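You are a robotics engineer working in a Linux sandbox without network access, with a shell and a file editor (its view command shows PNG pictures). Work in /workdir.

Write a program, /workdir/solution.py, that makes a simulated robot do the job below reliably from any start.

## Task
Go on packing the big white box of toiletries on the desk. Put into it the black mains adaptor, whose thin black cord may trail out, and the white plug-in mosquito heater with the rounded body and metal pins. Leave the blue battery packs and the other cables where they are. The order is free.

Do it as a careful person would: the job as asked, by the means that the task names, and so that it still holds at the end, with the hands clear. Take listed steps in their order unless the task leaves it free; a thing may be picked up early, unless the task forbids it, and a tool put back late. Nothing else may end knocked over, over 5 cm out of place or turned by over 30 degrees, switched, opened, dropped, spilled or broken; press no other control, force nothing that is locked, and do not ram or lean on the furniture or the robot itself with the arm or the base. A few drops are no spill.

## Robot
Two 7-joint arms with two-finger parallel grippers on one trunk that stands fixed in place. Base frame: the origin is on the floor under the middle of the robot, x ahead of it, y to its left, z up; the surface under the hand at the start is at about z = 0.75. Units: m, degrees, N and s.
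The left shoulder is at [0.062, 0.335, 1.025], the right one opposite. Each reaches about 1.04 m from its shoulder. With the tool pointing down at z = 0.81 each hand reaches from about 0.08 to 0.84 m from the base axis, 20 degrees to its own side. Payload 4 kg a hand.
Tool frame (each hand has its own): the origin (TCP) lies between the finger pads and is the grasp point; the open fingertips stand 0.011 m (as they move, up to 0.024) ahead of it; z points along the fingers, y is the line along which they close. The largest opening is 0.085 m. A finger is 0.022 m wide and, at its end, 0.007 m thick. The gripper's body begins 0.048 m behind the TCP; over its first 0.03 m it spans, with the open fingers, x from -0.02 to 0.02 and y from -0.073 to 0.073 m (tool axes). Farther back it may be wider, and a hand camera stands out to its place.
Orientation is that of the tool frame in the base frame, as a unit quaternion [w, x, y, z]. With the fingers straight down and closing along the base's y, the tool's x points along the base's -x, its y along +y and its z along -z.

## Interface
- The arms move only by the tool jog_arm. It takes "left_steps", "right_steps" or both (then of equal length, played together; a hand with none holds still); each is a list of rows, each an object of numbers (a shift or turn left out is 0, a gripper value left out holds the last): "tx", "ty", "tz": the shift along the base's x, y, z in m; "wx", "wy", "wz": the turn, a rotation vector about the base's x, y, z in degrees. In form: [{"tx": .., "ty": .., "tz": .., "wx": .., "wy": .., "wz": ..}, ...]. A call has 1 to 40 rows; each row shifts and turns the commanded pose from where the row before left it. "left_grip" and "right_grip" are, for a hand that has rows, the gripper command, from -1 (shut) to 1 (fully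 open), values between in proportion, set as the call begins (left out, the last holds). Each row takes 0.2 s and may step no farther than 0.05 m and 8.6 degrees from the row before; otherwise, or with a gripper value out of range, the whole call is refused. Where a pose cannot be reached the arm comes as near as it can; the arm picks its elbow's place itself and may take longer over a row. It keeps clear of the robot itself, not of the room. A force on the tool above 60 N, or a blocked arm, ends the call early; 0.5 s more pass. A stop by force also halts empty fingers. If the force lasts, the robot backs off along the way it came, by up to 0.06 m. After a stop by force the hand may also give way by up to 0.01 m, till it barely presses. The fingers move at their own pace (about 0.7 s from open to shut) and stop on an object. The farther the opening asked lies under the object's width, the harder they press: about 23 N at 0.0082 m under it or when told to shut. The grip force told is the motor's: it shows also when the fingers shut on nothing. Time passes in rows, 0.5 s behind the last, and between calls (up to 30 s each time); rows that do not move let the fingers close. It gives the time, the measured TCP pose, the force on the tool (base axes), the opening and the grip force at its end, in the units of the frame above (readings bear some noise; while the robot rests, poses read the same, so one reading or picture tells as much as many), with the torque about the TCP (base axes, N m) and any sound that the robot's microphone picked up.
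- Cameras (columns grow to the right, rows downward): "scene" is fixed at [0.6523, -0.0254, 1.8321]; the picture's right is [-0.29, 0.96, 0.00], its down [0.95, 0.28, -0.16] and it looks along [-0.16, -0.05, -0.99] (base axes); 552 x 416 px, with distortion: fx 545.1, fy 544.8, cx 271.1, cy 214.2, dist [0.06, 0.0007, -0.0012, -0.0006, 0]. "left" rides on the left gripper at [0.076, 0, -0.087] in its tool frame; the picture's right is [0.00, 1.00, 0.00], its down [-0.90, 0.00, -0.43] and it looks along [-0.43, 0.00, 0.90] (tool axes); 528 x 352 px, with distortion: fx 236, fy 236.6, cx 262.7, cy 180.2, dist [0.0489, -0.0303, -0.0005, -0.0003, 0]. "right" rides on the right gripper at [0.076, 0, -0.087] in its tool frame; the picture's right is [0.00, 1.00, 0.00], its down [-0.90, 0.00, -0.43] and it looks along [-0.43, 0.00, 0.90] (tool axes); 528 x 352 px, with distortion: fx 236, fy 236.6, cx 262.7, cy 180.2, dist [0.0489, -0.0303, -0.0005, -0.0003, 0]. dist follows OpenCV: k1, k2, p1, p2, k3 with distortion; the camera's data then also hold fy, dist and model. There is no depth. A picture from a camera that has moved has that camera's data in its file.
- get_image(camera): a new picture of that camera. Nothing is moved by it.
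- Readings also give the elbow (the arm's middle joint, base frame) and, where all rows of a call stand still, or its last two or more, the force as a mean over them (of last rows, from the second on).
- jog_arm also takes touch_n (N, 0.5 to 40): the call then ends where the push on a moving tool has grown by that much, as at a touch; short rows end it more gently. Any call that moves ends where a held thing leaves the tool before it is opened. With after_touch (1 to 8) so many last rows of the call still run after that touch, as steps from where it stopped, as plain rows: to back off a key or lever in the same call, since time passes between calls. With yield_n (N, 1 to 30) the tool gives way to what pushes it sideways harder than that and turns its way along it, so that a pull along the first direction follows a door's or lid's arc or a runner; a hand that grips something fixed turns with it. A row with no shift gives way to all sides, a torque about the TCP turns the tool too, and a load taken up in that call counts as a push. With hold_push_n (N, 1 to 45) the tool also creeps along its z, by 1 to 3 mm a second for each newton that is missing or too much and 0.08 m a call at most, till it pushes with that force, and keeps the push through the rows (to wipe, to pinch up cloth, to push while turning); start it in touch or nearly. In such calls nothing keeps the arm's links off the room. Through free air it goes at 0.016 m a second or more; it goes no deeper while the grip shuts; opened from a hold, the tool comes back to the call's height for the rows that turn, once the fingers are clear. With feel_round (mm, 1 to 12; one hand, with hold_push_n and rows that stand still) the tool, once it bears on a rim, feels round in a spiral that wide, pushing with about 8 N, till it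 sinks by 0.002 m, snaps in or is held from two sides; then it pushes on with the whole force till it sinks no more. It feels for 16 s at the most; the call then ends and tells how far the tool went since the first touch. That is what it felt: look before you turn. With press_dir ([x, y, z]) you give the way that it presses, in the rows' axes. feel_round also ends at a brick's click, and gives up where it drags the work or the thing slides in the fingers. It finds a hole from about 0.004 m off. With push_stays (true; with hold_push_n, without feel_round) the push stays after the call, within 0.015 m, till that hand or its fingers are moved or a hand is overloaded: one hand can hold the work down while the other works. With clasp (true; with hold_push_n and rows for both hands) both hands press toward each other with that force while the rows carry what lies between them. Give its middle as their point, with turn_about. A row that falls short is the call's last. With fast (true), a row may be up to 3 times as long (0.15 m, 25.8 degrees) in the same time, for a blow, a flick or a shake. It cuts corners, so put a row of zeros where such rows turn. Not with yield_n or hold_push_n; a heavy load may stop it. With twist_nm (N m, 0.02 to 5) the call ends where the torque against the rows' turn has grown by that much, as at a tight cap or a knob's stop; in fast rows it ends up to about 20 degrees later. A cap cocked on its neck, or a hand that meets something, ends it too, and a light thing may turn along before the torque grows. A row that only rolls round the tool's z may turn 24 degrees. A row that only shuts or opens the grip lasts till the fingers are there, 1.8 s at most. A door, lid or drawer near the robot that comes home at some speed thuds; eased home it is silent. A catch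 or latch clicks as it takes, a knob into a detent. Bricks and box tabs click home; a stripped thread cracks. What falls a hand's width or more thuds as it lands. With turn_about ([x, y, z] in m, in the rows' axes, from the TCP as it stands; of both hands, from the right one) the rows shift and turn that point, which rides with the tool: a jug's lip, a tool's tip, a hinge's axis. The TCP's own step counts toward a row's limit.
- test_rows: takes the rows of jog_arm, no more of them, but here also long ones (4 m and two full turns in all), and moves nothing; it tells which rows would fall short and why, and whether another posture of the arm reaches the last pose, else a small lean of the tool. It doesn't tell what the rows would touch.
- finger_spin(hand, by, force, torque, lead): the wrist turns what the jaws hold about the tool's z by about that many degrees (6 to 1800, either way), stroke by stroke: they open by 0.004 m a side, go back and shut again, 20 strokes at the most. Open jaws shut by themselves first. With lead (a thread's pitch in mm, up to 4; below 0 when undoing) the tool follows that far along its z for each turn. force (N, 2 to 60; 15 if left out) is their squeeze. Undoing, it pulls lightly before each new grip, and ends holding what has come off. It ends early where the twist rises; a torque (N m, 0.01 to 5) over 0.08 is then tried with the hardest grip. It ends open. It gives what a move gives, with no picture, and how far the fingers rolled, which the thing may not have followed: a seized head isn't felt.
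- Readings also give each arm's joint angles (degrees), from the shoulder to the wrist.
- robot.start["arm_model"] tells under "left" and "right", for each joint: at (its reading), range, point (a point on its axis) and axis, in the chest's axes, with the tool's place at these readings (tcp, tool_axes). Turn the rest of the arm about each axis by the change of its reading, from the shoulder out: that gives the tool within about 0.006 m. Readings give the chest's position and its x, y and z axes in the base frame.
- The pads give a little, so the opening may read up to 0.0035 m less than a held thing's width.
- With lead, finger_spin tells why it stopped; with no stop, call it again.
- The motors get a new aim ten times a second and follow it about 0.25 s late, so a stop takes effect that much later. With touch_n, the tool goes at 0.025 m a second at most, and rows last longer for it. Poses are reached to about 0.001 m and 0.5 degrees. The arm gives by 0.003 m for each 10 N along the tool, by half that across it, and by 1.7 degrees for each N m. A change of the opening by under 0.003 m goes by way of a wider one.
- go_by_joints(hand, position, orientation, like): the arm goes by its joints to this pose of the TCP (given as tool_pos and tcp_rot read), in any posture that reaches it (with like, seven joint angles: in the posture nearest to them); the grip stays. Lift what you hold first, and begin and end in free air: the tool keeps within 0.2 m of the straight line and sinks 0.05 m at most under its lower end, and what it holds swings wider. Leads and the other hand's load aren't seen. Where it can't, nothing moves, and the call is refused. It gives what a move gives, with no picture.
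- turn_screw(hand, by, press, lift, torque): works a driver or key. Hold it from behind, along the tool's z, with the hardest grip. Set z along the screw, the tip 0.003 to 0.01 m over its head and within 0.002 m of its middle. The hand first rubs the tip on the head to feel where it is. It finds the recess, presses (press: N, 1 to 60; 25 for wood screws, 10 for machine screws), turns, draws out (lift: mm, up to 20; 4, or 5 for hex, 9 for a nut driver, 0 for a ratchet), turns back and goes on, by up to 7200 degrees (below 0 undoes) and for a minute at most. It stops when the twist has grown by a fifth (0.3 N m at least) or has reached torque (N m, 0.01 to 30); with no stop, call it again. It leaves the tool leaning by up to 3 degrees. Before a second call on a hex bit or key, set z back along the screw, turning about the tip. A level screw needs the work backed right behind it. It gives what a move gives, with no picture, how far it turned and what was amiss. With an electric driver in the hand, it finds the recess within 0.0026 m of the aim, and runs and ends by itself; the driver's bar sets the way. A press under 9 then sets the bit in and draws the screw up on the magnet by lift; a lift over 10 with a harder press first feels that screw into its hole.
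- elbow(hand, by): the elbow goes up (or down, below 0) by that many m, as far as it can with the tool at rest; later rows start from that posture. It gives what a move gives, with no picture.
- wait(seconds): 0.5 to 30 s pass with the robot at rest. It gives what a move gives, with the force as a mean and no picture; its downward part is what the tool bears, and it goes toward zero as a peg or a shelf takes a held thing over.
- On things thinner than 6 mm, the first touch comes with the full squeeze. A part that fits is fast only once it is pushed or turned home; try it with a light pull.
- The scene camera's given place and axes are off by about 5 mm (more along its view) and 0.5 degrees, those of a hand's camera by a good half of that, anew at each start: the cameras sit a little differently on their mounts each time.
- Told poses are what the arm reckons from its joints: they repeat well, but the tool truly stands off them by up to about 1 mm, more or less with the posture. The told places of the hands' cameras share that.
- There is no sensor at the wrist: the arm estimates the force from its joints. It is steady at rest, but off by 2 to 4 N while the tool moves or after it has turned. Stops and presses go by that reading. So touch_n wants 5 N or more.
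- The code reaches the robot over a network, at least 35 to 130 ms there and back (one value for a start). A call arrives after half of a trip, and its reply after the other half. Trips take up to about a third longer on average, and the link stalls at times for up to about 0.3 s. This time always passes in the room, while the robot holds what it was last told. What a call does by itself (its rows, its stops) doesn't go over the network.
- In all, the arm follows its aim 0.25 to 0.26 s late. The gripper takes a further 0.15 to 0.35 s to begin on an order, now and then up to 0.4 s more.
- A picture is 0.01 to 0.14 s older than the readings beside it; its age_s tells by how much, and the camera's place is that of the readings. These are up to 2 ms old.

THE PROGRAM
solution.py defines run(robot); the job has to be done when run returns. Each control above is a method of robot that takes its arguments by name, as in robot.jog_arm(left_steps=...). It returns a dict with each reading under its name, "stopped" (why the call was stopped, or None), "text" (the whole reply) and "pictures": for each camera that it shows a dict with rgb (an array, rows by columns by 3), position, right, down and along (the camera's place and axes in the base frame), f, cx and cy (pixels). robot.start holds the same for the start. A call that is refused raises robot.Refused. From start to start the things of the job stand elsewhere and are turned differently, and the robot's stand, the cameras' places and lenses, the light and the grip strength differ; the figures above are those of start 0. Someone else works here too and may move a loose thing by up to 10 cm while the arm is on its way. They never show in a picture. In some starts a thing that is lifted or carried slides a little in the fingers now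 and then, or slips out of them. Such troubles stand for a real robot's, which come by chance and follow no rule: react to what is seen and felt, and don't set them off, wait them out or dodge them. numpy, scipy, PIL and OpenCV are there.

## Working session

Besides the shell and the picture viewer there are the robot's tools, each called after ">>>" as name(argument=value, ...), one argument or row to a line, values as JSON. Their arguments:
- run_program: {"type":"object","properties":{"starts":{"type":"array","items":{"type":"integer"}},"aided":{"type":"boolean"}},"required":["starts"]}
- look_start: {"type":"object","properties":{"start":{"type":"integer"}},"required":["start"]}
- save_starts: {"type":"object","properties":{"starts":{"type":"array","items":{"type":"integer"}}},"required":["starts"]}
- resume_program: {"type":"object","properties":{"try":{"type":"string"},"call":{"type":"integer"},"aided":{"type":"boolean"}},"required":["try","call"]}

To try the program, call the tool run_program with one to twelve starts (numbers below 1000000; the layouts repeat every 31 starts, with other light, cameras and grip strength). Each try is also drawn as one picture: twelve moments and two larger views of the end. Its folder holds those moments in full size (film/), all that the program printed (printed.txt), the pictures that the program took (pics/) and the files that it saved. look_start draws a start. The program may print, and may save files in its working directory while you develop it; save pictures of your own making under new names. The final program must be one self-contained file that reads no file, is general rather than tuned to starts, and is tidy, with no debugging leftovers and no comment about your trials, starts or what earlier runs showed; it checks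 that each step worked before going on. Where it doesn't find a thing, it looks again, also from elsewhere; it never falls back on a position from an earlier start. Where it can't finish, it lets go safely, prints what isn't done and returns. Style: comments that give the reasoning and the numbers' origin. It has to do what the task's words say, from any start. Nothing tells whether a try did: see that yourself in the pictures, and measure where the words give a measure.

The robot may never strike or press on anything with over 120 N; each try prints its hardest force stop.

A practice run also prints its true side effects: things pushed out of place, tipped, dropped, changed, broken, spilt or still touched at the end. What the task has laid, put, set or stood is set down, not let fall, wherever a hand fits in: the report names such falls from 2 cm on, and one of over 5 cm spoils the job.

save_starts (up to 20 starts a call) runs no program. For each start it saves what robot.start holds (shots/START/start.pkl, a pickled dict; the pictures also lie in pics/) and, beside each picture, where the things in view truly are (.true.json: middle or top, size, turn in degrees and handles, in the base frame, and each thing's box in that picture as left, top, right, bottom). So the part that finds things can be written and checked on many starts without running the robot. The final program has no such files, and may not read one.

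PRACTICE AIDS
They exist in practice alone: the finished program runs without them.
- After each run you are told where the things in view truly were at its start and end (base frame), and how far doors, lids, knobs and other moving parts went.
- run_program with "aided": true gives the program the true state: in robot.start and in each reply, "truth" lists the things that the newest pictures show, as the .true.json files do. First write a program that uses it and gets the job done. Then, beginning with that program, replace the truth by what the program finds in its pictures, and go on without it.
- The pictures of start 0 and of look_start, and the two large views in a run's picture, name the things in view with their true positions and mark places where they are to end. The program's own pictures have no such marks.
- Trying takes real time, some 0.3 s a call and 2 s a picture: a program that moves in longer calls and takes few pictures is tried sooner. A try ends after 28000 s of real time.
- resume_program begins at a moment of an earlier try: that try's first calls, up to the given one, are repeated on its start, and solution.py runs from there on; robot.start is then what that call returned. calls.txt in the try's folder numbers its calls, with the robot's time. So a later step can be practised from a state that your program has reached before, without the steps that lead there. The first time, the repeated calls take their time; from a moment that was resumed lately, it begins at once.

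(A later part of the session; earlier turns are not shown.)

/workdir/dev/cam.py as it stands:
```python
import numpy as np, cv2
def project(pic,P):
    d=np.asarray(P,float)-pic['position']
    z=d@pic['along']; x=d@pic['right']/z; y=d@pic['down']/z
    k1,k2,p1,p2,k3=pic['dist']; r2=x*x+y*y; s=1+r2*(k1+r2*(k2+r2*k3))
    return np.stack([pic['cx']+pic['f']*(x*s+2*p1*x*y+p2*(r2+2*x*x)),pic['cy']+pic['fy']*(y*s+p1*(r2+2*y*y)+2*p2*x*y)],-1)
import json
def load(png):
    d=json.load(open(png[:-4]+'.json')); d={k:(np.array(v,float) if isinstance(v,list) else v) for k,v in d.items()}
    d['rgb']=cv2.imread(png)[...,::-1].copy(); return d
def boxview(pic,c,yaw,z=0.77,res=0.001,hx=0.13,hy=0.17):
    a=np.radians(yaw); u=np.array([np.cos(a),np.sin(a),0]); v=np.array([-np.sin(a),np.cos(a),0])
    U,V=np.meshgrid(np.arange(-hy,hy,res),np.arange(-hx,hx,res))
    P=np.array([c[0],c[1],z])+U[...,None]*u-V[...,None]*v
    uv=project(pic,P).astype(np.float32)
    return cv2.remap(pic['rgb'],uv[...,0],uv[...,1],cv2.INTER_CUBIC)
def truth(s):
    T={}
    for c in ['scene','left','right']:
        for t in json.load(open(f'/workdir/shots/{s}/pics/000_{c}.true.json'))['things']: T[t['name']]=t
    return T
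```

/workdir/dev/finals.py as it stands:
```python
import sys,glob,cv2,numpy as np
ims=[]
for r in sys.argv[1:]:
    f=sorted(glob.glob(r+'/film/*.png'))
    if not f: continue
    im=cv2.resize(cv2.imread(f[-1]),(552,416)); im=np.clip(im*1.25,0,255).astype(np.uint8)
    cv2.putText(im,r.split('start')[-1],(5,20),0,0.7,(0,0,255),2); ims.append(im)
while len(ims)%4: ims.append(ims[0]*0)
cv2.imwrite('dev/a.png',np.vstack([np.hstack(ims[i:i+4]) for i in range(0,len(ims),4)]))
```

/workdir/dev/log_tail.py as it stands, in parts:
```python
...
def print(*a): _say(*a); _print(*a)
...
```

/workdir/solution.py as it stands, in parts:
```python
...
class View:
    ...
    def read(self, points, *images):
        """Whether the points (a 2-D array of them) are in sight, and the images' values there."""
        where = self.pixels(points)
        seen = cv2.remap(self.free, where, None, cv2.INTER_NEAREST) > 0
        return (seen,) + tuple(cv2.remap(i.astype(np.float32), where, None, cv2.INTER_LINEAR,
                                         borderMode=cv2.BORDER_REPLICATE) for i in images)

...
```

```bash
cd /workdir && md5sum solution.py dev/solution_v28.py && python3 - <<'E'
import glob,re,random
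used={int(re.search(r'start(\d+)',d).group(1)) for d in glob.glob('runs/*_start*')}|{440464,372277,809581,408286}
random.seed(40)
out=[]
while len(out)<12:
    s=random.randrange(100000,999999)
    if s not in used and s%31 not in (16,30): out.append(s)
print(out,[s%31 for s in out])
E
```

```text
b33655b53ba6a4b92114717ec6ebab36  solution.py
b33655b53ba6a4b92114717ec6ebab36  dev/solution_v28.py
[580883, 649425, 133393, 357205, 396145, 796839, 768045, 796588, 316356, 234608, 899024, 465312] [5, 6, 0, 23, 27, 15, 20, 12, 1, 0, 24, 2]
```

>>> run_program(
  starts=[580883,649425,133393,357205,396145,796839,768045,796588,316356,234608,899024,465312],
)

```text
start 580883: the program ran to its end; ended at 110 s after 59 calls; force stops 0; side effects: none; picture: runs/040_start580883/film.png
truly, at the start (base frame, m): black mains adaptor middle [0.564, -0.094, 0.765], turned -92.0 degrees; big white box middle [0.772, 0.017, 0.812], turned -96.0 degrees; white plug-in mosquito heater middle [0.58, 0.208, 0.764], turned -90.0 degrees; black cord of the mains adaptor middle [0.474, -0.097, 0.756]
truly, at the end (base frame, m): black mains adaptor middle [0.809, 0.055, 0.773], turned -96.0 degrees; big white box middle [0.773, 0.023, 0.812], turned -96.0 degrees; white plug-in mosquito heater middle [0.753, -0.011, 0.773], turned 172.0 degrees
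The mosquito heater lies in the box.
The mains adaptor lies in the box.

start 649425: the program ran to its end; ended at 131 s after 70 calls; force stops 0; side effects: none; picture: runs/040_start649425/film.png
truly, at the start (base frame, m): black mains adaptor middle [0.514, -0.094, 0.765], turned -92.0 degrees; big white box middle [0.714, 0.233, 0.812], turned -88.0 degrees; white plug-in mosquito heater middle [0.53, 0.208, 0.764], turned -90.0 degrees; black cord of the mains adaptor middle [0.424, -0.097, 0.756]; white carton of cotton pads middle [0.639, 0.364, 0.762], turned -88.0 degrees; cap of the body lotion tube middle [0.62, 0.146, 0.767], turned -87.0 degrees; barrel plug of the mains adaptor middle [0.512, -0.303, 0.754], turned -169.0 degrees; cap of the shampoo tube middle [0.698, 0.266, 0.767], turned -89.0 degrees; white usb charger middle [0.7, 0.33, 0.766], turned 1.0 degrees; flat white carton of floss middle [0.704, 0.366, 0.758], turned -88.0 degrees; slim white toothbrush carton middle [0.714, 0.299, 0.762], turned -88.0 degrees
truly, at the end (base frame, m): black mains adaptor middle [0.75, 0.284, 0.787], turned -76.0 degrees; big white box middle [0.714, 0.233, 0.812], turned -88.0 degrees; white plug-in mosquito heater middle [0.707, 0.189, 0.768], turned 91.0 degrees; black cord of the mains adaptor middle [0.652, 0.313, 0.828]; barrel plug of the mains adaptor middle [0.582, 0.267, 0.807], turned 56.0 degrees; white carton of cotton pads middle [0.639, 0.364, 0.762], turned -88.0 degrees; flat white carton of floss middle [0.704, 0.366, 0.758], turned -88.0 degrees; white usb charger middle [0.699, 0.331, 0.766], turned 3.0 degrees; slim white toothbrush carton middle [0.714, 0.299, 0.762], turned -88.0 degrees; cap of the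 shampoo tube middle [0.698, 0.263, 0.766], turned -88.0 degrees; white carton of thread middle [0.776, 0.369, 0.762], turned -88.0 degrees; white carton of cotton buds middle [0.785, 0.335, 0.765], turned -88.0 degrees; black comb middle [0.704, 0.243, 0.755], turned -92.0 degrees; white tube of shampoo middle [0.755, 0.266, 0.761], turned -88.0 degrees
The mosquito heater lies in the box.
The mains adaptor lies in the box.

start 133393: the program ran to its end; ended at 214 s after 125 calls; force stops 0; side effects: none; picture: runs/040_start133393/film.png
truly, at the start (base frame, m): black mains adaptor middle [0.514, -0.144, 0.765], turned -92.0 degrees; big white box middle [0.722, -0.131, 0.812], turned 79.0 degrees; white plug-in mosquito heater middle [0.53, 0.158, 0.764], turned -90.0 degrees; black cord of the mains adaptor middle [0.424, -0.147, 0.756]; barrel plug of the mains adaptor middle [0.512, -0.353, 0.754], turned -169.0 degrees
truly, at the end (base frame, m): black mains adaptor middle [0.679, -0.216, 0.793], turned 172.0 degrees; big white box middle [0.728, -0.119, 0.812], turned 80.0 degrees; white plug-in mosquito heater middle [0.764, -0.095, 0.767], turned -156.0 degrees; black cord of the mains adaptor middle [0.644, -0.209, 0.814]; barrel plug of the mains adaptor middle [0.654, -0.269, 0.772], turned 95.0 degrees; white carton of thread middle [0.638, -0.24, 0.762], turned 80.0 degrees; white carton of cotton buds middle [0.637, -0.206, 0.765], turned 78.0 degrees; flat white carton of floss middle [0.711, -0.251, 0.758], turned 81.0 degrees; white usb charger middle [0.722, -0.222, 0.766], turned -160.0 degrees; thick white supply flex middle [0.664, 0.662, 0.738]; white carton of cotton pads middle [0.775, -0.263, 0.762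], turned 80.0 degrees
The mosquito heater lies in the box.
The mains adaptor lies in the box.

start 357205: the program ran to its end; ended at 182 s after 112 calls; force stops 0; side effects: none; picture: runs/040_start357205/film.png
truly, at the start (base frame, m): black mains adaptor middle [0.514, -0.144, 0.765], turned -92.0 degrees; big white box middle [0.723, -0.031, 0.812], turned -84.0 degrees; white plug-in mosquito heater middle [0.53, 0.158, 0.764], turned -90.0 degrees; black cord of the mains adaptor middle [0.424, -0.147, 0.756]
truly, at the end (base frame, m): black mains adaptor middle [0.741, 0.018, 0.797], turned -102.0 degrees; big white box middle [0.737, -0.056, 0.819], turned -85.0 degrees; white plug-in mosquito heater middle [0.754, -0.157, 0.795], turned -12.0 degrees
The mosquito heater lies in the box.
The mains adaptor lies in the box.

start 396145: the program ran to its end; ended at 119 s after 61 calls; force stops 0; side effects: none; picture: runs/040_start396145/film.png
truly, at the start (base frame, m): black mains adaptor middle [0.514, -0.144, 0.765], turned -92.0 degrees; big white box middle [0.768, 0.021, 0.812], turned -88.0 degrees; white plug-in mosquito heater middle [0.53, 0.158, 0.764], turned -90.0 degrees; black cord of the mains adaptor middle [0.424, -0.147, 0.756]; barrel plug of the mains adaptor middle [0.512, -0.353, 0.754], turned -169.0 degrees
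truly, at the end (base frame, m): black mains adaptor middle [0.808, 0.077, 0.787], turned -81.0 degrees; big white box middle [0.768, 0.021, 0.812], turned -88.0 degrees; white plug-in mosquito heater middle [0.775, -0.06, 0.776], turned 93.0 degrees; thick white supply flex middle [0.664, 0.662, 0.738]
The mosquito heater lies in the box.
The mains adaptor lies in the box.

start 796839: the program ran to its end; ended at 152 s after 87 calls; force stops 0; side effects: none; picture: runs/040_start796839/film.png
truly, at the start (base frame, m): black mains adaptor middle [0.564, -0.144, 0.765], turned -92.0 degrees; big white box middle [0.762, 0.027, 0.812], turned 86.0 degrees; white plug-in mosquito heater middle [0.58, 0.158, 0.764], turned -90.0 degrees; black cord of the mains adaptor middle [0.474, -0.147, 0.756]
truly, at the end (base frame, m): black mains adaptor middle [0.808, 0.079, 0.777], turned -138.0 degrees; big white box middle [0.762, 0.027, 0.812], turned 86.0 degrees; white plug-in mosquito heater middle [0.739, -0.068, 0.79], turned 178.0 degrees
The mosquito heater lies in the box.
The mains adaptor lies in the box.

start 768045: the program ran to its end; ended at 180 s after 105 calls; force stops 0; side effects: none; picture: runs/040_start768045/film.png
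truly, at the start (base frame, m): black mains adaptor middle [0.564, -0.194, 0.765], turned -92.0 degrees; big white box middle [0.772, -0.012, 0.812], turned -93.0 degrees; white plug-in mosquito heater middle [0.58, 0.108, 0.764], turned -90.0 degrees; black cord of the mains adaptor middle [0.474, -0.197, 0.756]; barrel plug of the mains adaptor middle [0.562, -0.403, 0.754], turned -169.0 degrees
truly, at the end (base frame, m): black mains adaptor middle [0.834, 0.062, 0.793], turned -105.0 degrees; big white box middle [0.772, -0.012, 0.812], turned -93.0 degrees; white plug-in mosquito heater middle [0.752, 0.022, 0.787], turned 86.0 degrees; red switch of the socket block middle [0.38, 0.655, 0.778], turned to -12.0 degrees (shut -12.0, open 12.0); thick white supply flex middle [0.714, 0.612, 0.738]
truly, parts that move: red switch of the socket block turns from -12 (shut) to 12 (open) degrees: -12 at the start, -12 to -12 on the way, -12 at the end
The mosquito heater lies in the box.
The mains adaptor lies in the box.

start 796588: the program ran to its end; ended at 120 s after 60 calls; force stops 0; side effects: none; picture: runs/040_start796588/film.png
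truly, at the start (base frame, m): black mains adaptor middle [0.564, -0.144, 0.765], turned -92.0 degrees; big white box middle [0.798, 0.04, 0.812], turned 90.0 degrees; white plug-in mosquito heater middle [0.58, 0.158, 0.764], turned -90.0 degrees; black cord of the mains adaptor middle [0.474, -0.147, 0.756]; barrel plug of the mains adaptor middle [0.562, -0.353, 0.754], turned -169.0 degrees; cap of the toner bottle middle [0.698, 0.12, 0.765], turned -88.0 degrees; white carton of cotton buds middle [0.725, -0.065, 0.765], turned 88.0 degrees
truly, at the end (base frame, m): black mains adaptor middle [0.851, 0.018, 0.791], turned 98.0 degrees; big white box middle [0.798, 0.042, 0.812], turned 91.0 degrees; white plug-in mosquito heater middle [0.794, -0.038, 0.788], turned 107.0 degrees
The mosquito heater lies in the box.
The mains adaptor lies in the box.

start 316356: the program ran to its end; ended at 107 s after 62 calls; force stops 0; side effects: none; picture: runs/040_start316356/film.png
truly, at the start (base frame, m): black mains adaptor middle [0.564, -0.144, 0.765], turned -92.0 degrees; big white box middle [0.785, 0.029, 0.812], turned -75.0 degrees; white plug-in mosquito heater middle [0.58, 0.158, 0.764], turned -90.0 degrees; black cord of the mains adaptor middle [0.474, -0.147, 0.756]
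truly, at the end (base frame, m): black mains adaptor middle [0.779, 0.112, 0.794], turned 13.0 degrees; big white box middle [0.785, 0.029, 0.812], turned -75.0 degrees; white plug-in mosquito heater middle [0.874, -0.055, 0.787], turned -75.0 degrees; red switch of the socket block middle [0.38, 0.705, 0.778], turned to -12.0 degrees (shut -12.0, open 12.0)
truly, parts that move: red switch of the socket block turns from -12 (shut) to 12 (open) degrees: -12 at the start, -12 to -12 on the way, -12 at the end
The mosquito heater lies in the box.
The mains adaptor lies in the box.

start 234608: the program ran to its end; ended at 142 s after 85 calls; force stops 0; side effects: none; picture: runs/040_start234608/film.png
truly, at the start (base frame, m): black mains adaptor middle [0.514, -0.144, 0.765], turned -92.0 degrees; big white box middle [0.722, -0.127, 0.812], turned 80.0 degrees; white plug-in mosquito heater middle [0.53, 0.158, 0.764], turned -90.0 degrees; black cord of the mains adaptor middle [0.424, -0.147, 0.756]; barrel plug of the mains adaptor middle [0.512, -0.353, 0.754], turned -169.0 degrees; white carton of cotton buds middle [0.631, -0.213, 0.765], turned 79.0 degrees; white carton of thread middle [0.633, -0.247, 0.762], turned 80.0 degrees; small yellow pack of plasters middle [0.626, -0.108, 0.759], turned 78.0 degrees; white tube of shampoo middle [0.674, -0.153, 0.76], turned 80.0 degrees
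truly, at the end (base frame, m): black mains adaptor middle [0.753, -0.12, 0.796], turned 163.0 degrees; big white box middle [0.705, -0.145, 0.812], turned 83.0 degrees; white plug-in mosquito heater middle [0.753, -0.114, 0.767], turned 125.0 degrees; white carton of thread middle [0.624, -0.267, 0.762], turned 82.0 degrees; white carton of cotton buds middle [0.62, -0.234, 0.765], turned 82.0 degrees; barrel plug of the mains adaptor middle [0.576, -0.156, 0.811], turned 149.0 degrees; flat white carton of floss middle [0.696, -0.275, 0.758], turned 84.0 degrees; white usb charger middle [0.706, -0.239, 0.766], turned 164.0 degrees; white carton of cotton pads middle [0.761, -0.283, 0.762], turned 82.0 degrees; slim white toothbrush carton middle [0.697, -0.207, 0.762], turned 84.0 degrees; thick white supply flex middle [0.664, 0.662, 0.738]
The mosquito heater lies in the box.
The mains adaptor lies in the box.

start 899024: the program ran to its end; ended at 108 s after 59 calls; force stops 0; side effects: none; picture: runs/040_start899024/film.png
truly, at the start (base frame, m): black mains adaptor middle [0.514, -0.144, 0.765], turned -92.0 degrees; big white box middle [0.712, -0.047, 0.812], turned 84.0 degrees; white plug-in mosquito heater middle [0.53, 0.158, 0.764], turned -90.0 degrees; black cord of the mains adaptor middle [0.424, -0.147, 0.756]; barrel plug of the mains adaptor middle [0.512, -0.353, 0.754], turned -169.0 degrees; white carton of cotton buds middle [0.628, -0.139, 0.765], turned 84.0 degrees; white carton of thread middle [0.632, -0.173, 0.762], turned 84.0 degrees
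truly, at the end (base frame, m): black mains adaptor middle [0.756, -0.108, 0.79], turned 28.0 degrees; big white box middle [0.712, -0.047, 0.812], turned 84.0 degrees; white plug-in mosquito heater middle [0.671, -0.132, 0.792], turned 94.0 degrees; barrel plug of the mains adaptor middle [0.529, -0.241, 0.754], turned 162.0 degrees; white carton of thread middle [0.632, -0.173, 0.762], turned 84.0 degrees; thick white supply flex middle [0.664, 0.662, 0.738]
The mosquito heater lies in the box.
The mains adaptor lies in the box.

start 465312: the program ran to its end; ended at 119 s after 60 calls; force stops 0; side effects: none; picture: runs/040_start465312/film.png
truly, at the start (base frame, m): black mains adaptor middle [0.514, -0.144, 0.765], turned -92.0 degrees; big white box middle [0.745, 0.031, 0.812], turned -84.0 degrees; white plug-in mosquito heater middle [0.53, 0.158, 0.764], turned -90.0 degrees; black cord of the mains adaptor middle [0.424, -0.147, 0.756]
truly, at the end (base frame, m): black mains adaptor middle [0.768, 0.087, 0.787], turned -79.0 degrees; big white box middle [0.745, 0.031, 0.812], turned -84.0 degrees; white plug-in mosquito heater middle [0.743, -0.052, 0.777], turned 91.0 degrees; thick white supply flex middle [0.664, 0.662, 0.738]
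The mosquito heater lies in the box.
The mains adaptor lies in the box.
```

```bash
cd /workdir && md5sum solution.py && python3 dev/finals.py runs/040_* && cp dev/a.png dev/b.png && python3 dev/triple2.py runs/040_* && echo ok
```

```text
b33655b53ba6a4b92114717ec6ebab36  solution.py
ok
```

View /workdir/dev/a.png

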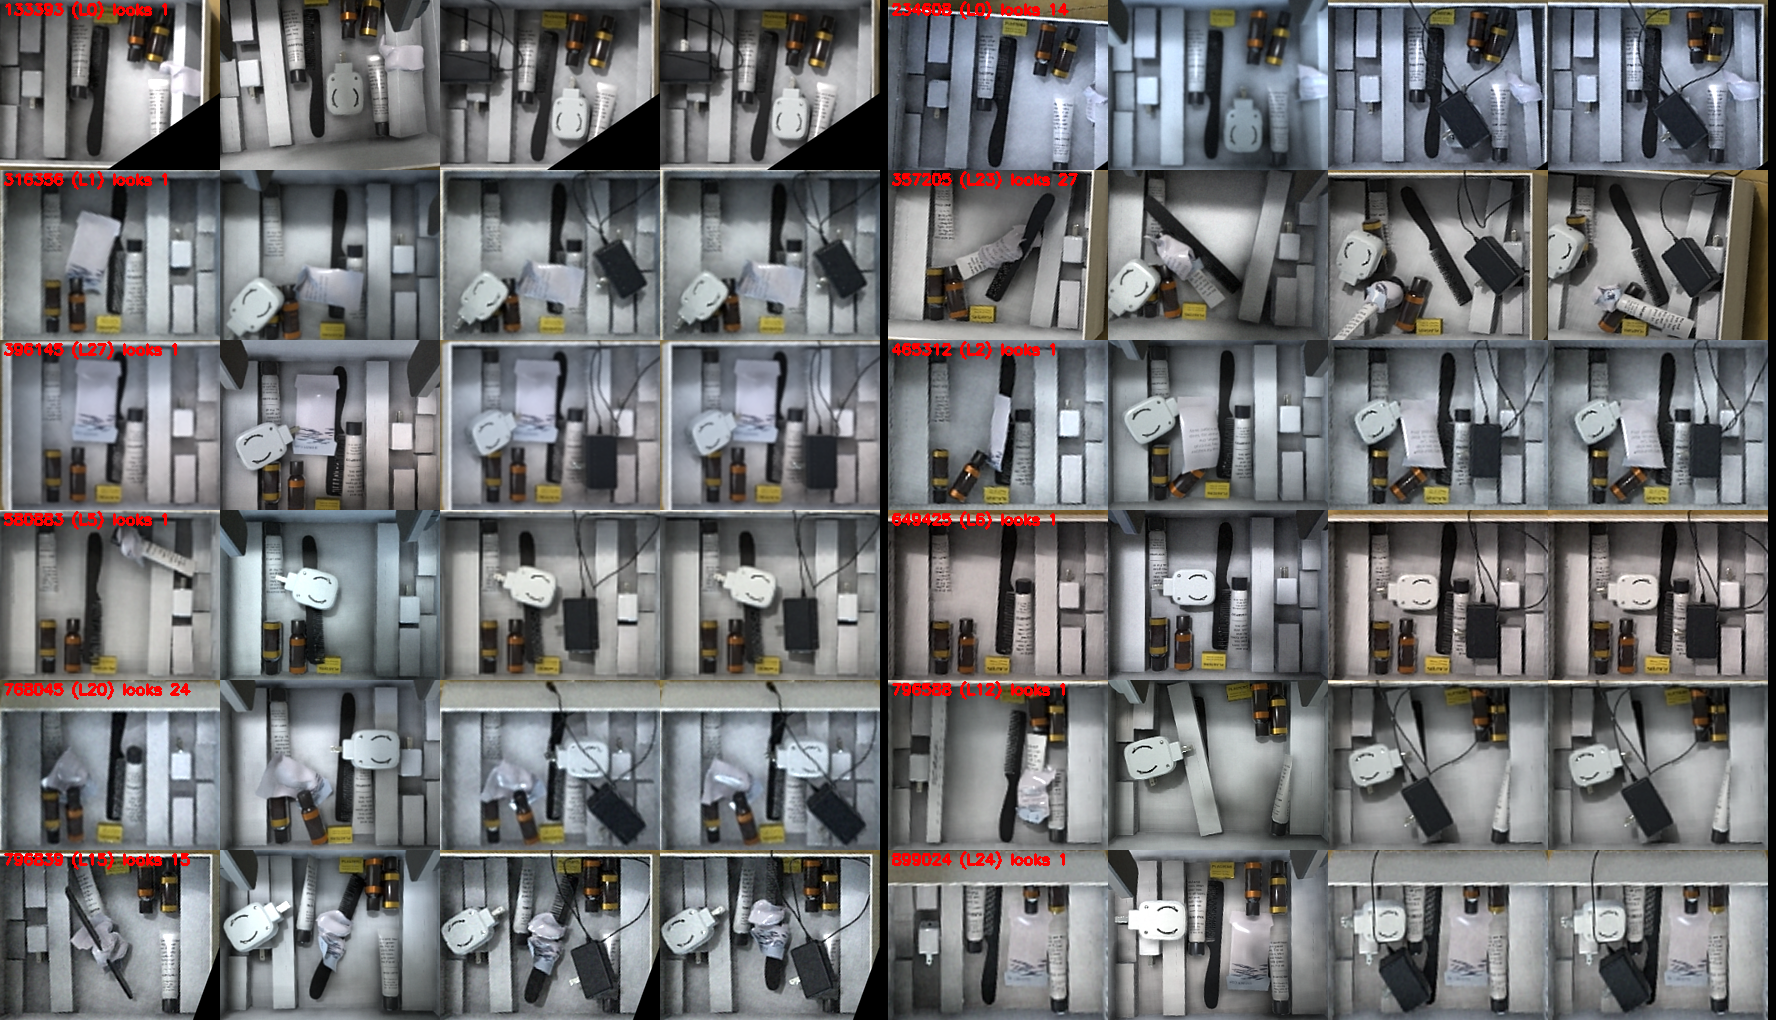

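View /workdir/dev/b.png

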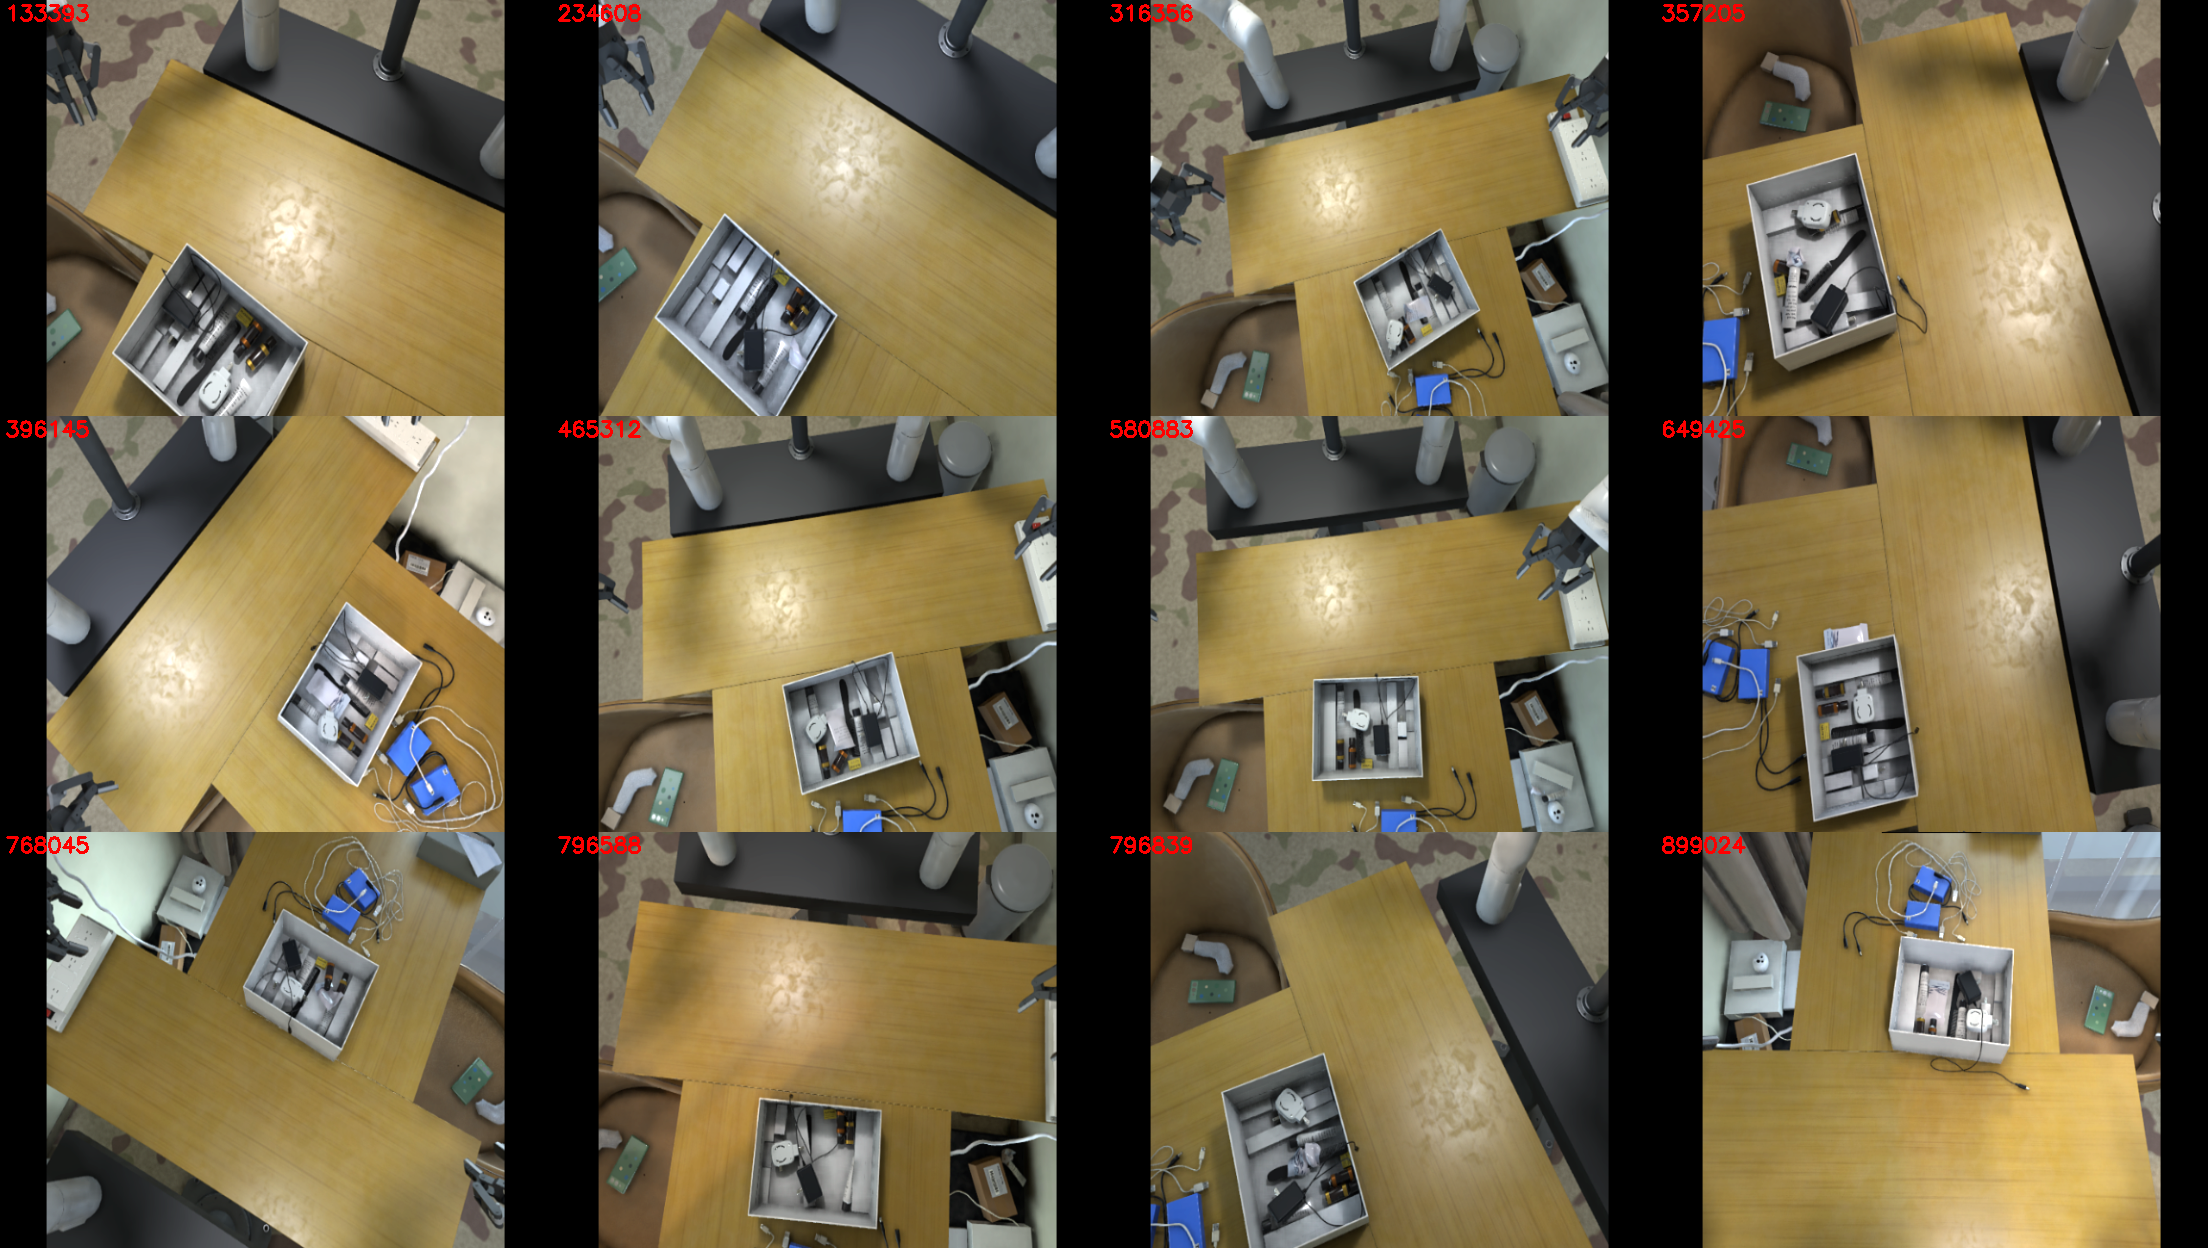

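```bash
cd /workdir && for s in 580883 796588 133393; do echo == $s; cat runs/040_start$s/calls.txt | awk '{printf "%s:%s:%s ", $1,$2,substr($4,1,3)}'; echo; done; python3 dev/track.py runs/040_start133393 | awk 'NR%3==1' ; python3 - <<'E'
import cv2,numpy as np
ims=[cv2.imread(f'/workdir/runs/040_start{s}/film.png')[:600] for s in (580883,796588,133393)]
cv2.imwrite('/workdir/dev/b.png',np.vstack(ims))
E
python3 dev/track.py runs/040_start796588 >/dev/null && echo ok
```

```text
== 580883
1:5.5:jog 2:5.6:get 3:5.7:get 4:8.6:jog 5:8.6:get 6:9.9:jog 7:9.9:get 8:11.1:jog 9:11.1:get 10:12.3:jog 11:12.3:get 12:25.5:jog 13:25.6:tes 14:29.7:jog 15:30.0:get 16:30.1:get 17:35.9:jog 18:35.9:get 19:38.8:jog 20:40.7:jog 21:42.8:jog 22:42.9:tes 23:45.0:jog 24:45.1:get 25:51.5:jog 26:54.6:jog 27:55.8:jog 28:57.9:jog 29:60.5:jog 30:60.5:get 31:61.9:jog 32:61.9:get 33:63.2:jog 34:63.3:get 35:64.5:jog 36:64.5:get 37:69.0:jog 38:69.1:get 39:72.9:jog 40:72.9:tes 41:76.9:jog 42:77.0:get 43:82.8:jog 44:82.8:get 45:85.8:jog 46:87.3:jog 47:89.5:jog 48:89.5:tes 49:91.7:jog 50:91.7:get 51:97.9:jog 52:100.9:jog 53:102.0:jog 54:104.0:jog 55:107.2:jog 56:107.2:get 57:107.4:get 58:110.0:wai 59:110.0:get 
== 796588
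1:5.5:jog 2:5.6:get 3:8.1:jog 4:8.2:get 5:9.6:jog 6:9.7:get 7:10.9:jog 8:11.1:get 9:12.3:jog 10:12.4:get 11:28.4:jog 12:28.5:tes 13:34.2:jog 14:34.3:get 15:34.5:get 16:40.3:jog 17:40.4:get 18:43.4:jog 19:45.3:jog 20:47.5:jog 21:47.6:tes 22:52.8:jog 23:52.9:get 24:58.4:jog 25:61.9:jog 26:63.0:jog 27:65.1:jog 28:67.9:jog 29:68.1:get 30:69.4:jog 31:69.6:get 32:70.8:jog 33:70.9:get 34:72.1:jog 35:72.2:get 36:77.8:jog 37:77.9:get 38:78.1:get 39:81.4:jog 40:81.5:tes 41:84.0:jog 42:84.2:get 43:84.3:get 44:90.2:jog 45:90.3:get 46:93.3:jog 47:95.2:jog 48:97.5:jog 49:97.6:tes 50:100.3:jog 51:100.4:get 52:106.7:jog 53:109.8:jog 54:111.2:jog 55:113.3:jog 56:116.9:jog 57:117.1:get 58:117.3:get 59:119.9:wai 60:120.0:get 
== 133393
1:5.5:jog 2:5.7:get 3:5.9:get 4:9.1:jog 5:9.3:get 6:10.6:jog 7:10.7:get 8:12.1:jog 9:12.2:get 10:13.5:jog 11:13.6:get 12:21.5:jog 13:21.6:tes 14:25.2:jog 15:25.3:get 16:25.6:get 17:31.4:jog 18:31.5:get 19:34.3:jog 20:36.4:jog 21:38.7:jog 22:38.8:tes 23:42.2:jog 24:42.4:get 25:49.1:jog 26:51.8:jog 27:53.5:jog 28:55.7:jog 29:57.3:jog 30:57.4:get 31:58.7:jog 32:58.8:get 33:60.1:jog 34:60.2:get 35:61.4:jog 36:61.6:get 37:66.1:jog 38:66.2:get 39:69.8:jog 40:69.9:tes 41:72.6:jog 42:72.7:get 43:78.5:jog 44:78.6:get 45:81.5:jog 46:83.7:jog 47:86.1:jog 48:86.2:tes 49:90.2:jog 50:90.3:get 51:96.7:jog 52:98.0:jog 53:99.3:jog 54:101.3:jog 55:106.3:jog 56:106.4:get 57:106.6:get 58:109.3:wai 59:109.4:get 60:112.1:wai 61:112.2:get 62:115.0:wai 63:115.1:get 64:117.8:wai 65:118.0:get 66:120.7:wai 67:120.8:get 68:123.5:wai 69:123.6:get 70:126.4:wai 71:126.5:get 72:129.2:wai 73:129.3:get 74:132.1:wai 75:132.2:get 76:135.1:jog 77:135.2:get 78:139.3:jog 79:141.3:jog 80:144.5:jog 81:146.1:jog 82:147.7:jog 83:150.3:jog 84:150.5:get 85:153.1:wai 86:153.2:get 87:153.5:get 88:156.6:wai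 89:156.8:get 90:159.5:wai 91:159.6:get 92:162.3:wai 93:162.4:get 94:165.1:wai 95:165.2:get 96:168.0:wai 97:168.1:get 98:170.8:wai 99:170.9:get 100:173.7:wai 101:173.8:get 102:176.6:wai 103:176.7:get 104:179.4:wai 105:179.6:get 106:182.3:wai 107:182.4:get 108:185.1:wai 109:185.2:get 110:187.9:wai 111:188.0:get 112:190.8:wai 113:190.9:get 114:194.7:jog 115:194.8:get 116:199.7:jog 117:201.3:jog 118:205.1:jog 119:206.3:jog 120:208.0:jog 121:211.2:jog 122:211.3:get 123:214.0:wai 124:214.1:get 125:214.3:get 
000_scene.json 0 s [ 0.729 -0.124] 78.9 0.9 step 0.00
006_right.json 9 s [ 0.721 -0.132] 79.1 0.87 step 0.23
013_right.json 14 s [ 0.721 -0.132] 79.1 0.86 step 0.03
022_right.json 31.5 not seen
040_right.json 59 s [ 0.704 -0.122] 85.4 0.81 step 0.06
047_right.json 66 s [ 0.701 -0.116] 88.1 0.82 step 0.06
063_right.json 90 s [ 0.699 -0.111] 88.5 0.7 step 0.17
074_scene.json 109 s [ 0.699 -0.116] 89.4 0.86 step 0.06
080_scene.json 118 s [ 0.691 -0.112] 92.0 0.82 step 0.09
086_scene.json 126 s [ 0.678 -0.104] 96.9 0.81 step 0.03
092_right.json 135 s [ 0.675 -0.114] 97.3 0.67 step 0.23
104_scene.json 154 s [ 0.732 -0.119] 79.5 0.96 step 0.06
110_scene.json 162 s [ 0.735 -0.122] 78.6 0.96 step 0.08
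116_scene.json 171 s [ 0.717 -0.105] 85.8 0.94 step 0.03
122_scene.json 180 s [ 0.701 -0.092] 92.5 0.87 step 0.05
128_scene.json 188 s [ 0.702 -0.091] 92.3 0.87 step 0.01
140_scene.json 211 s [ 0.735 -0.112] 80.0 0.9 step 0.85
ok
```

View /workdir/dev/b.png

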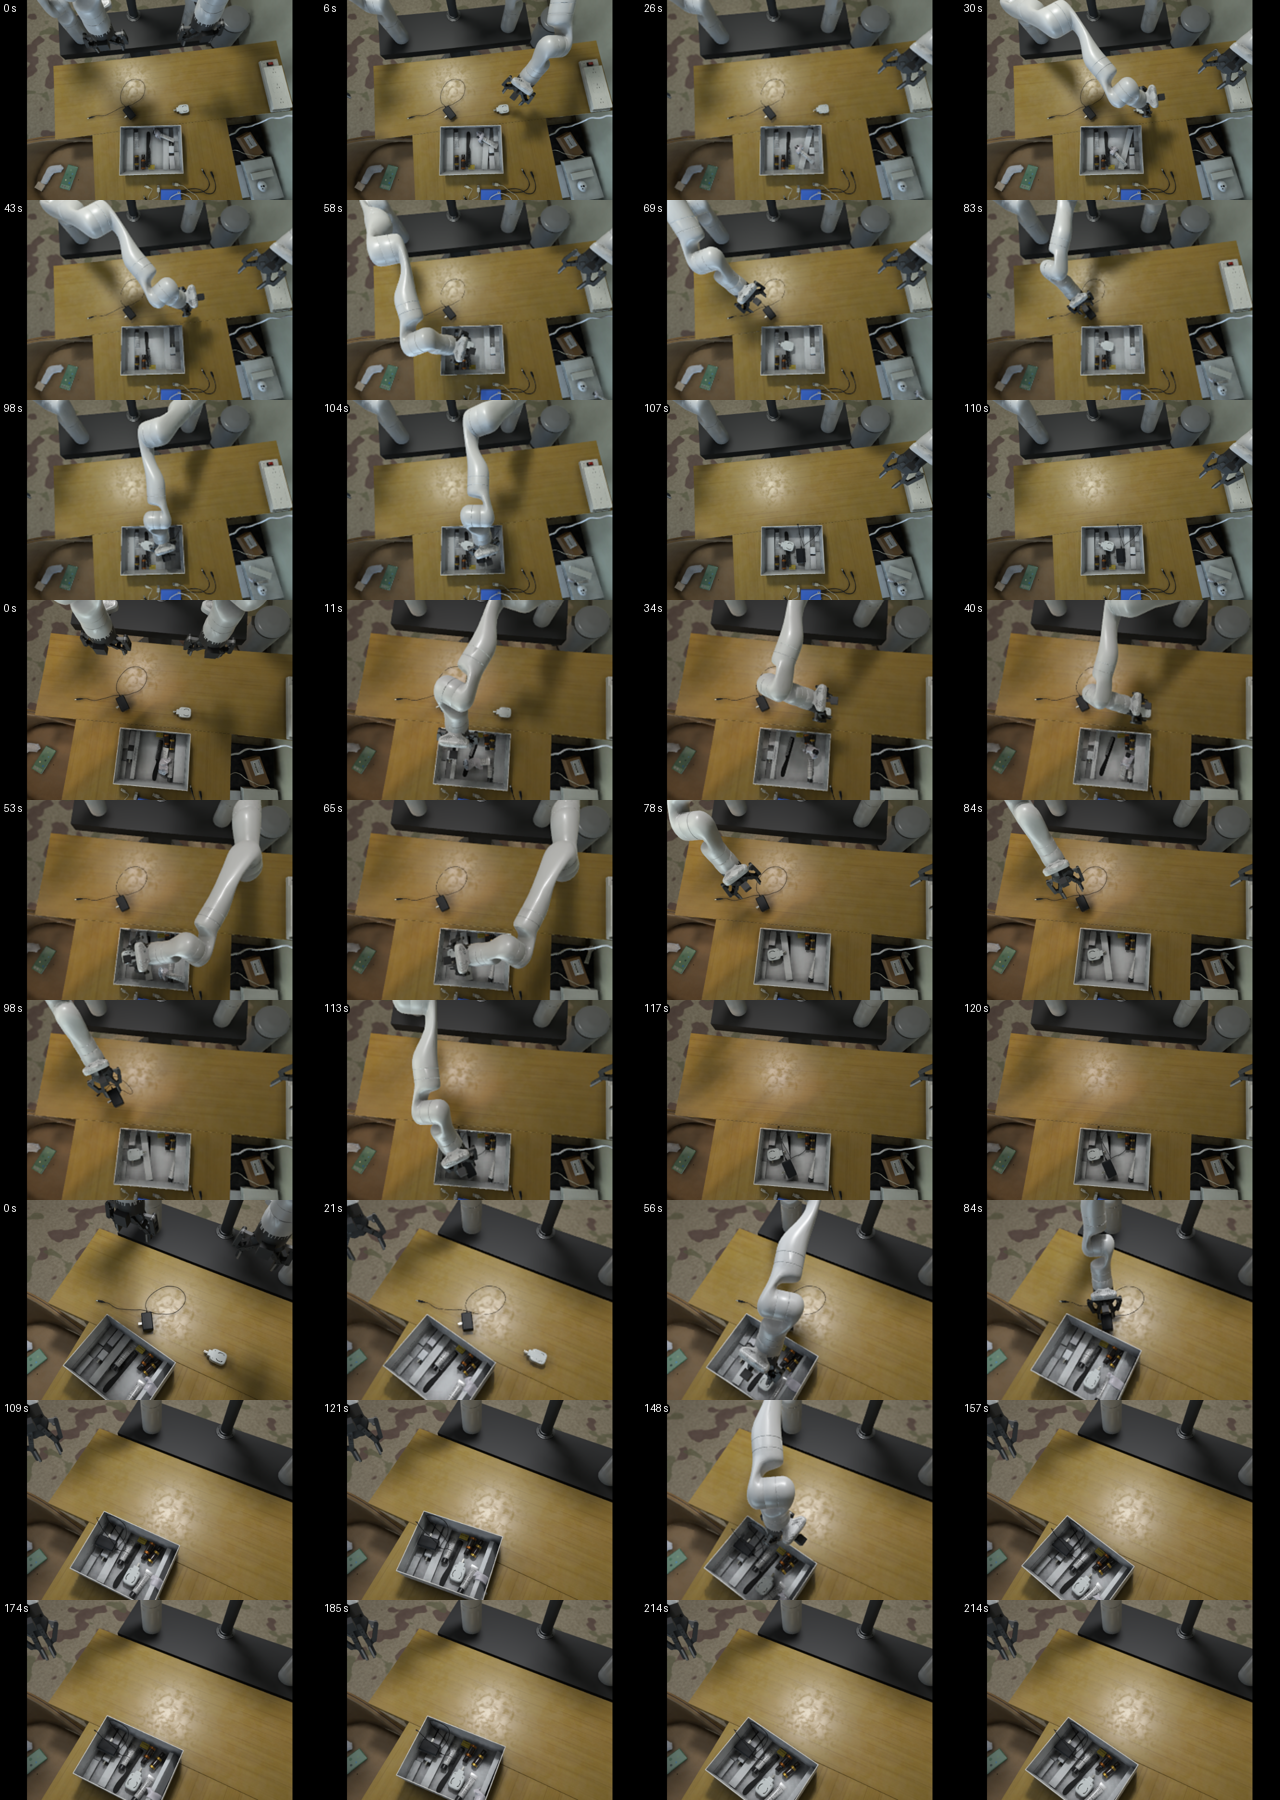

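View /workdir/dev/a.png

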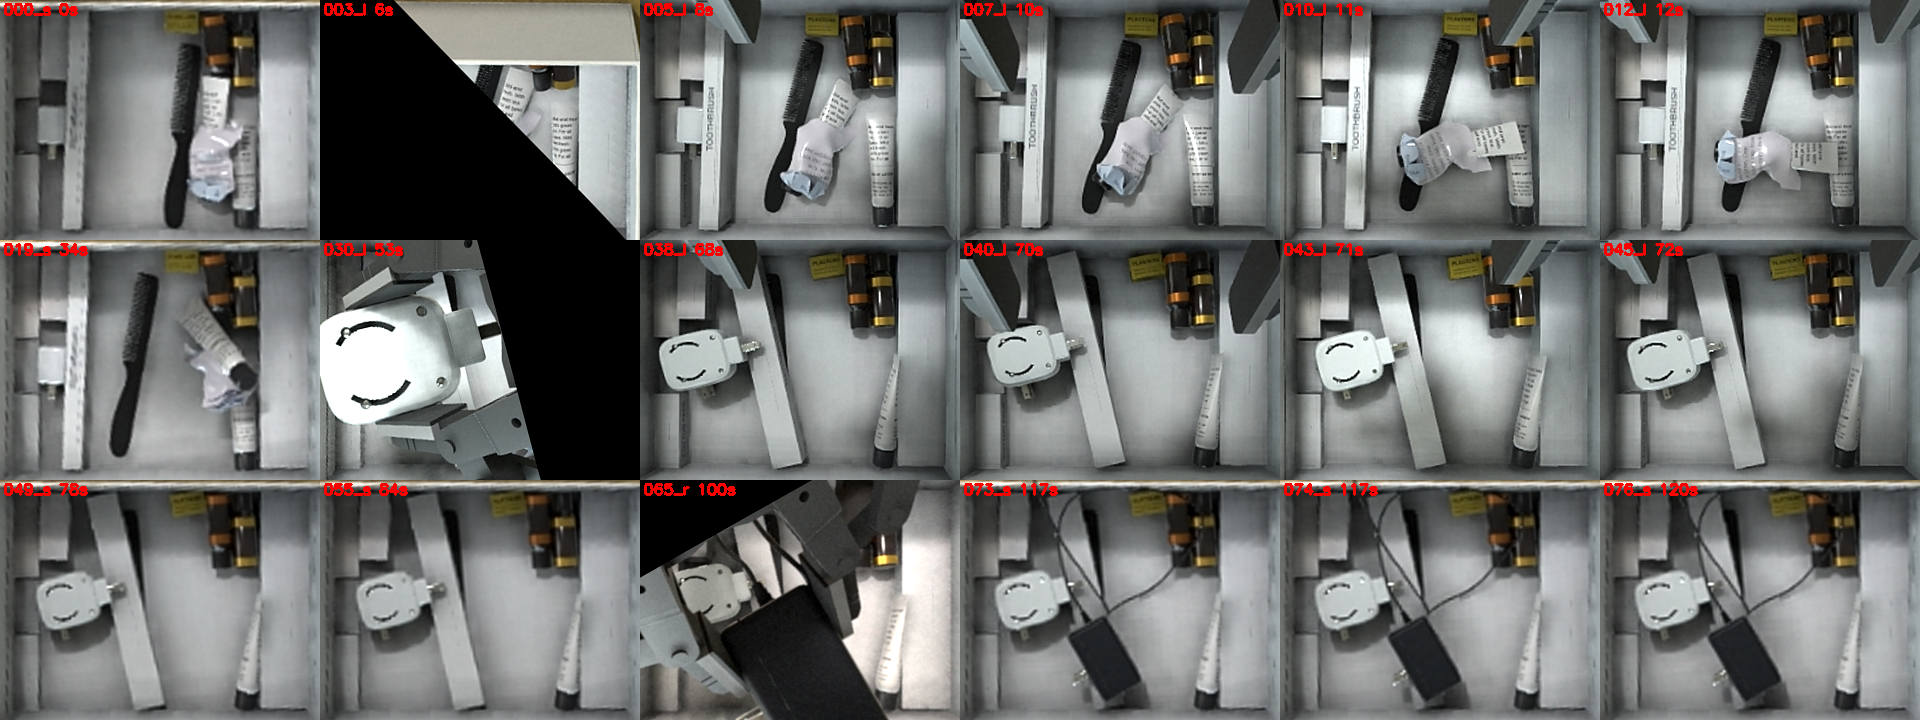

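```bash
cd /workdir && md5sum solution.py runs/040_start465312/solution.py runs/039_start105584/solution.py && python3 -c "import solution; print(solution.run)" && grep -nE "open\(|pickle|truth|imwrite|imread|_say|TODO|runs/" solution.py; grep -n "^import\|^from" solution.py; cat runs/039_*/printed.txt runs/040_*/printed.txt | sort | uniq -c
```

```text
b33655b53ba6a4b92114717ec6ebab36  solution.py
b33655b53ba6a4b92114717ec6ebab36  runs/040_start465312/solution.py
b33655b53ba6a4b92114717ec6ebab36  runs/039_start105584/solution.py
<function run at 0x7fef9e8131a0>
7:from collections import namedtuple
8:from contextlib import suppress
9:from itertools import product
11:import cv2
12:import numpy as np
13:from scipy.spatial.transform import Rotation
     21 The mains adaptor lies in the box.
     21 The mosquito heater lies in the box.
```

```bash
cd /workdir && md5sum solution.py && wc -l solution.py && python3 -c "import ast;ast.parse(open('solution.py').read());print('parses')" && grep -nE "open\(|pickle|truth|imwrite|imread|\.save\(" solution.py; ls runs | tail -3
```

```text
b33655b53ba6a4b92114717ec6ebab36  solution.py
1196 solution.py
parses
040_start796588
040_start796839
040_start899024
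```

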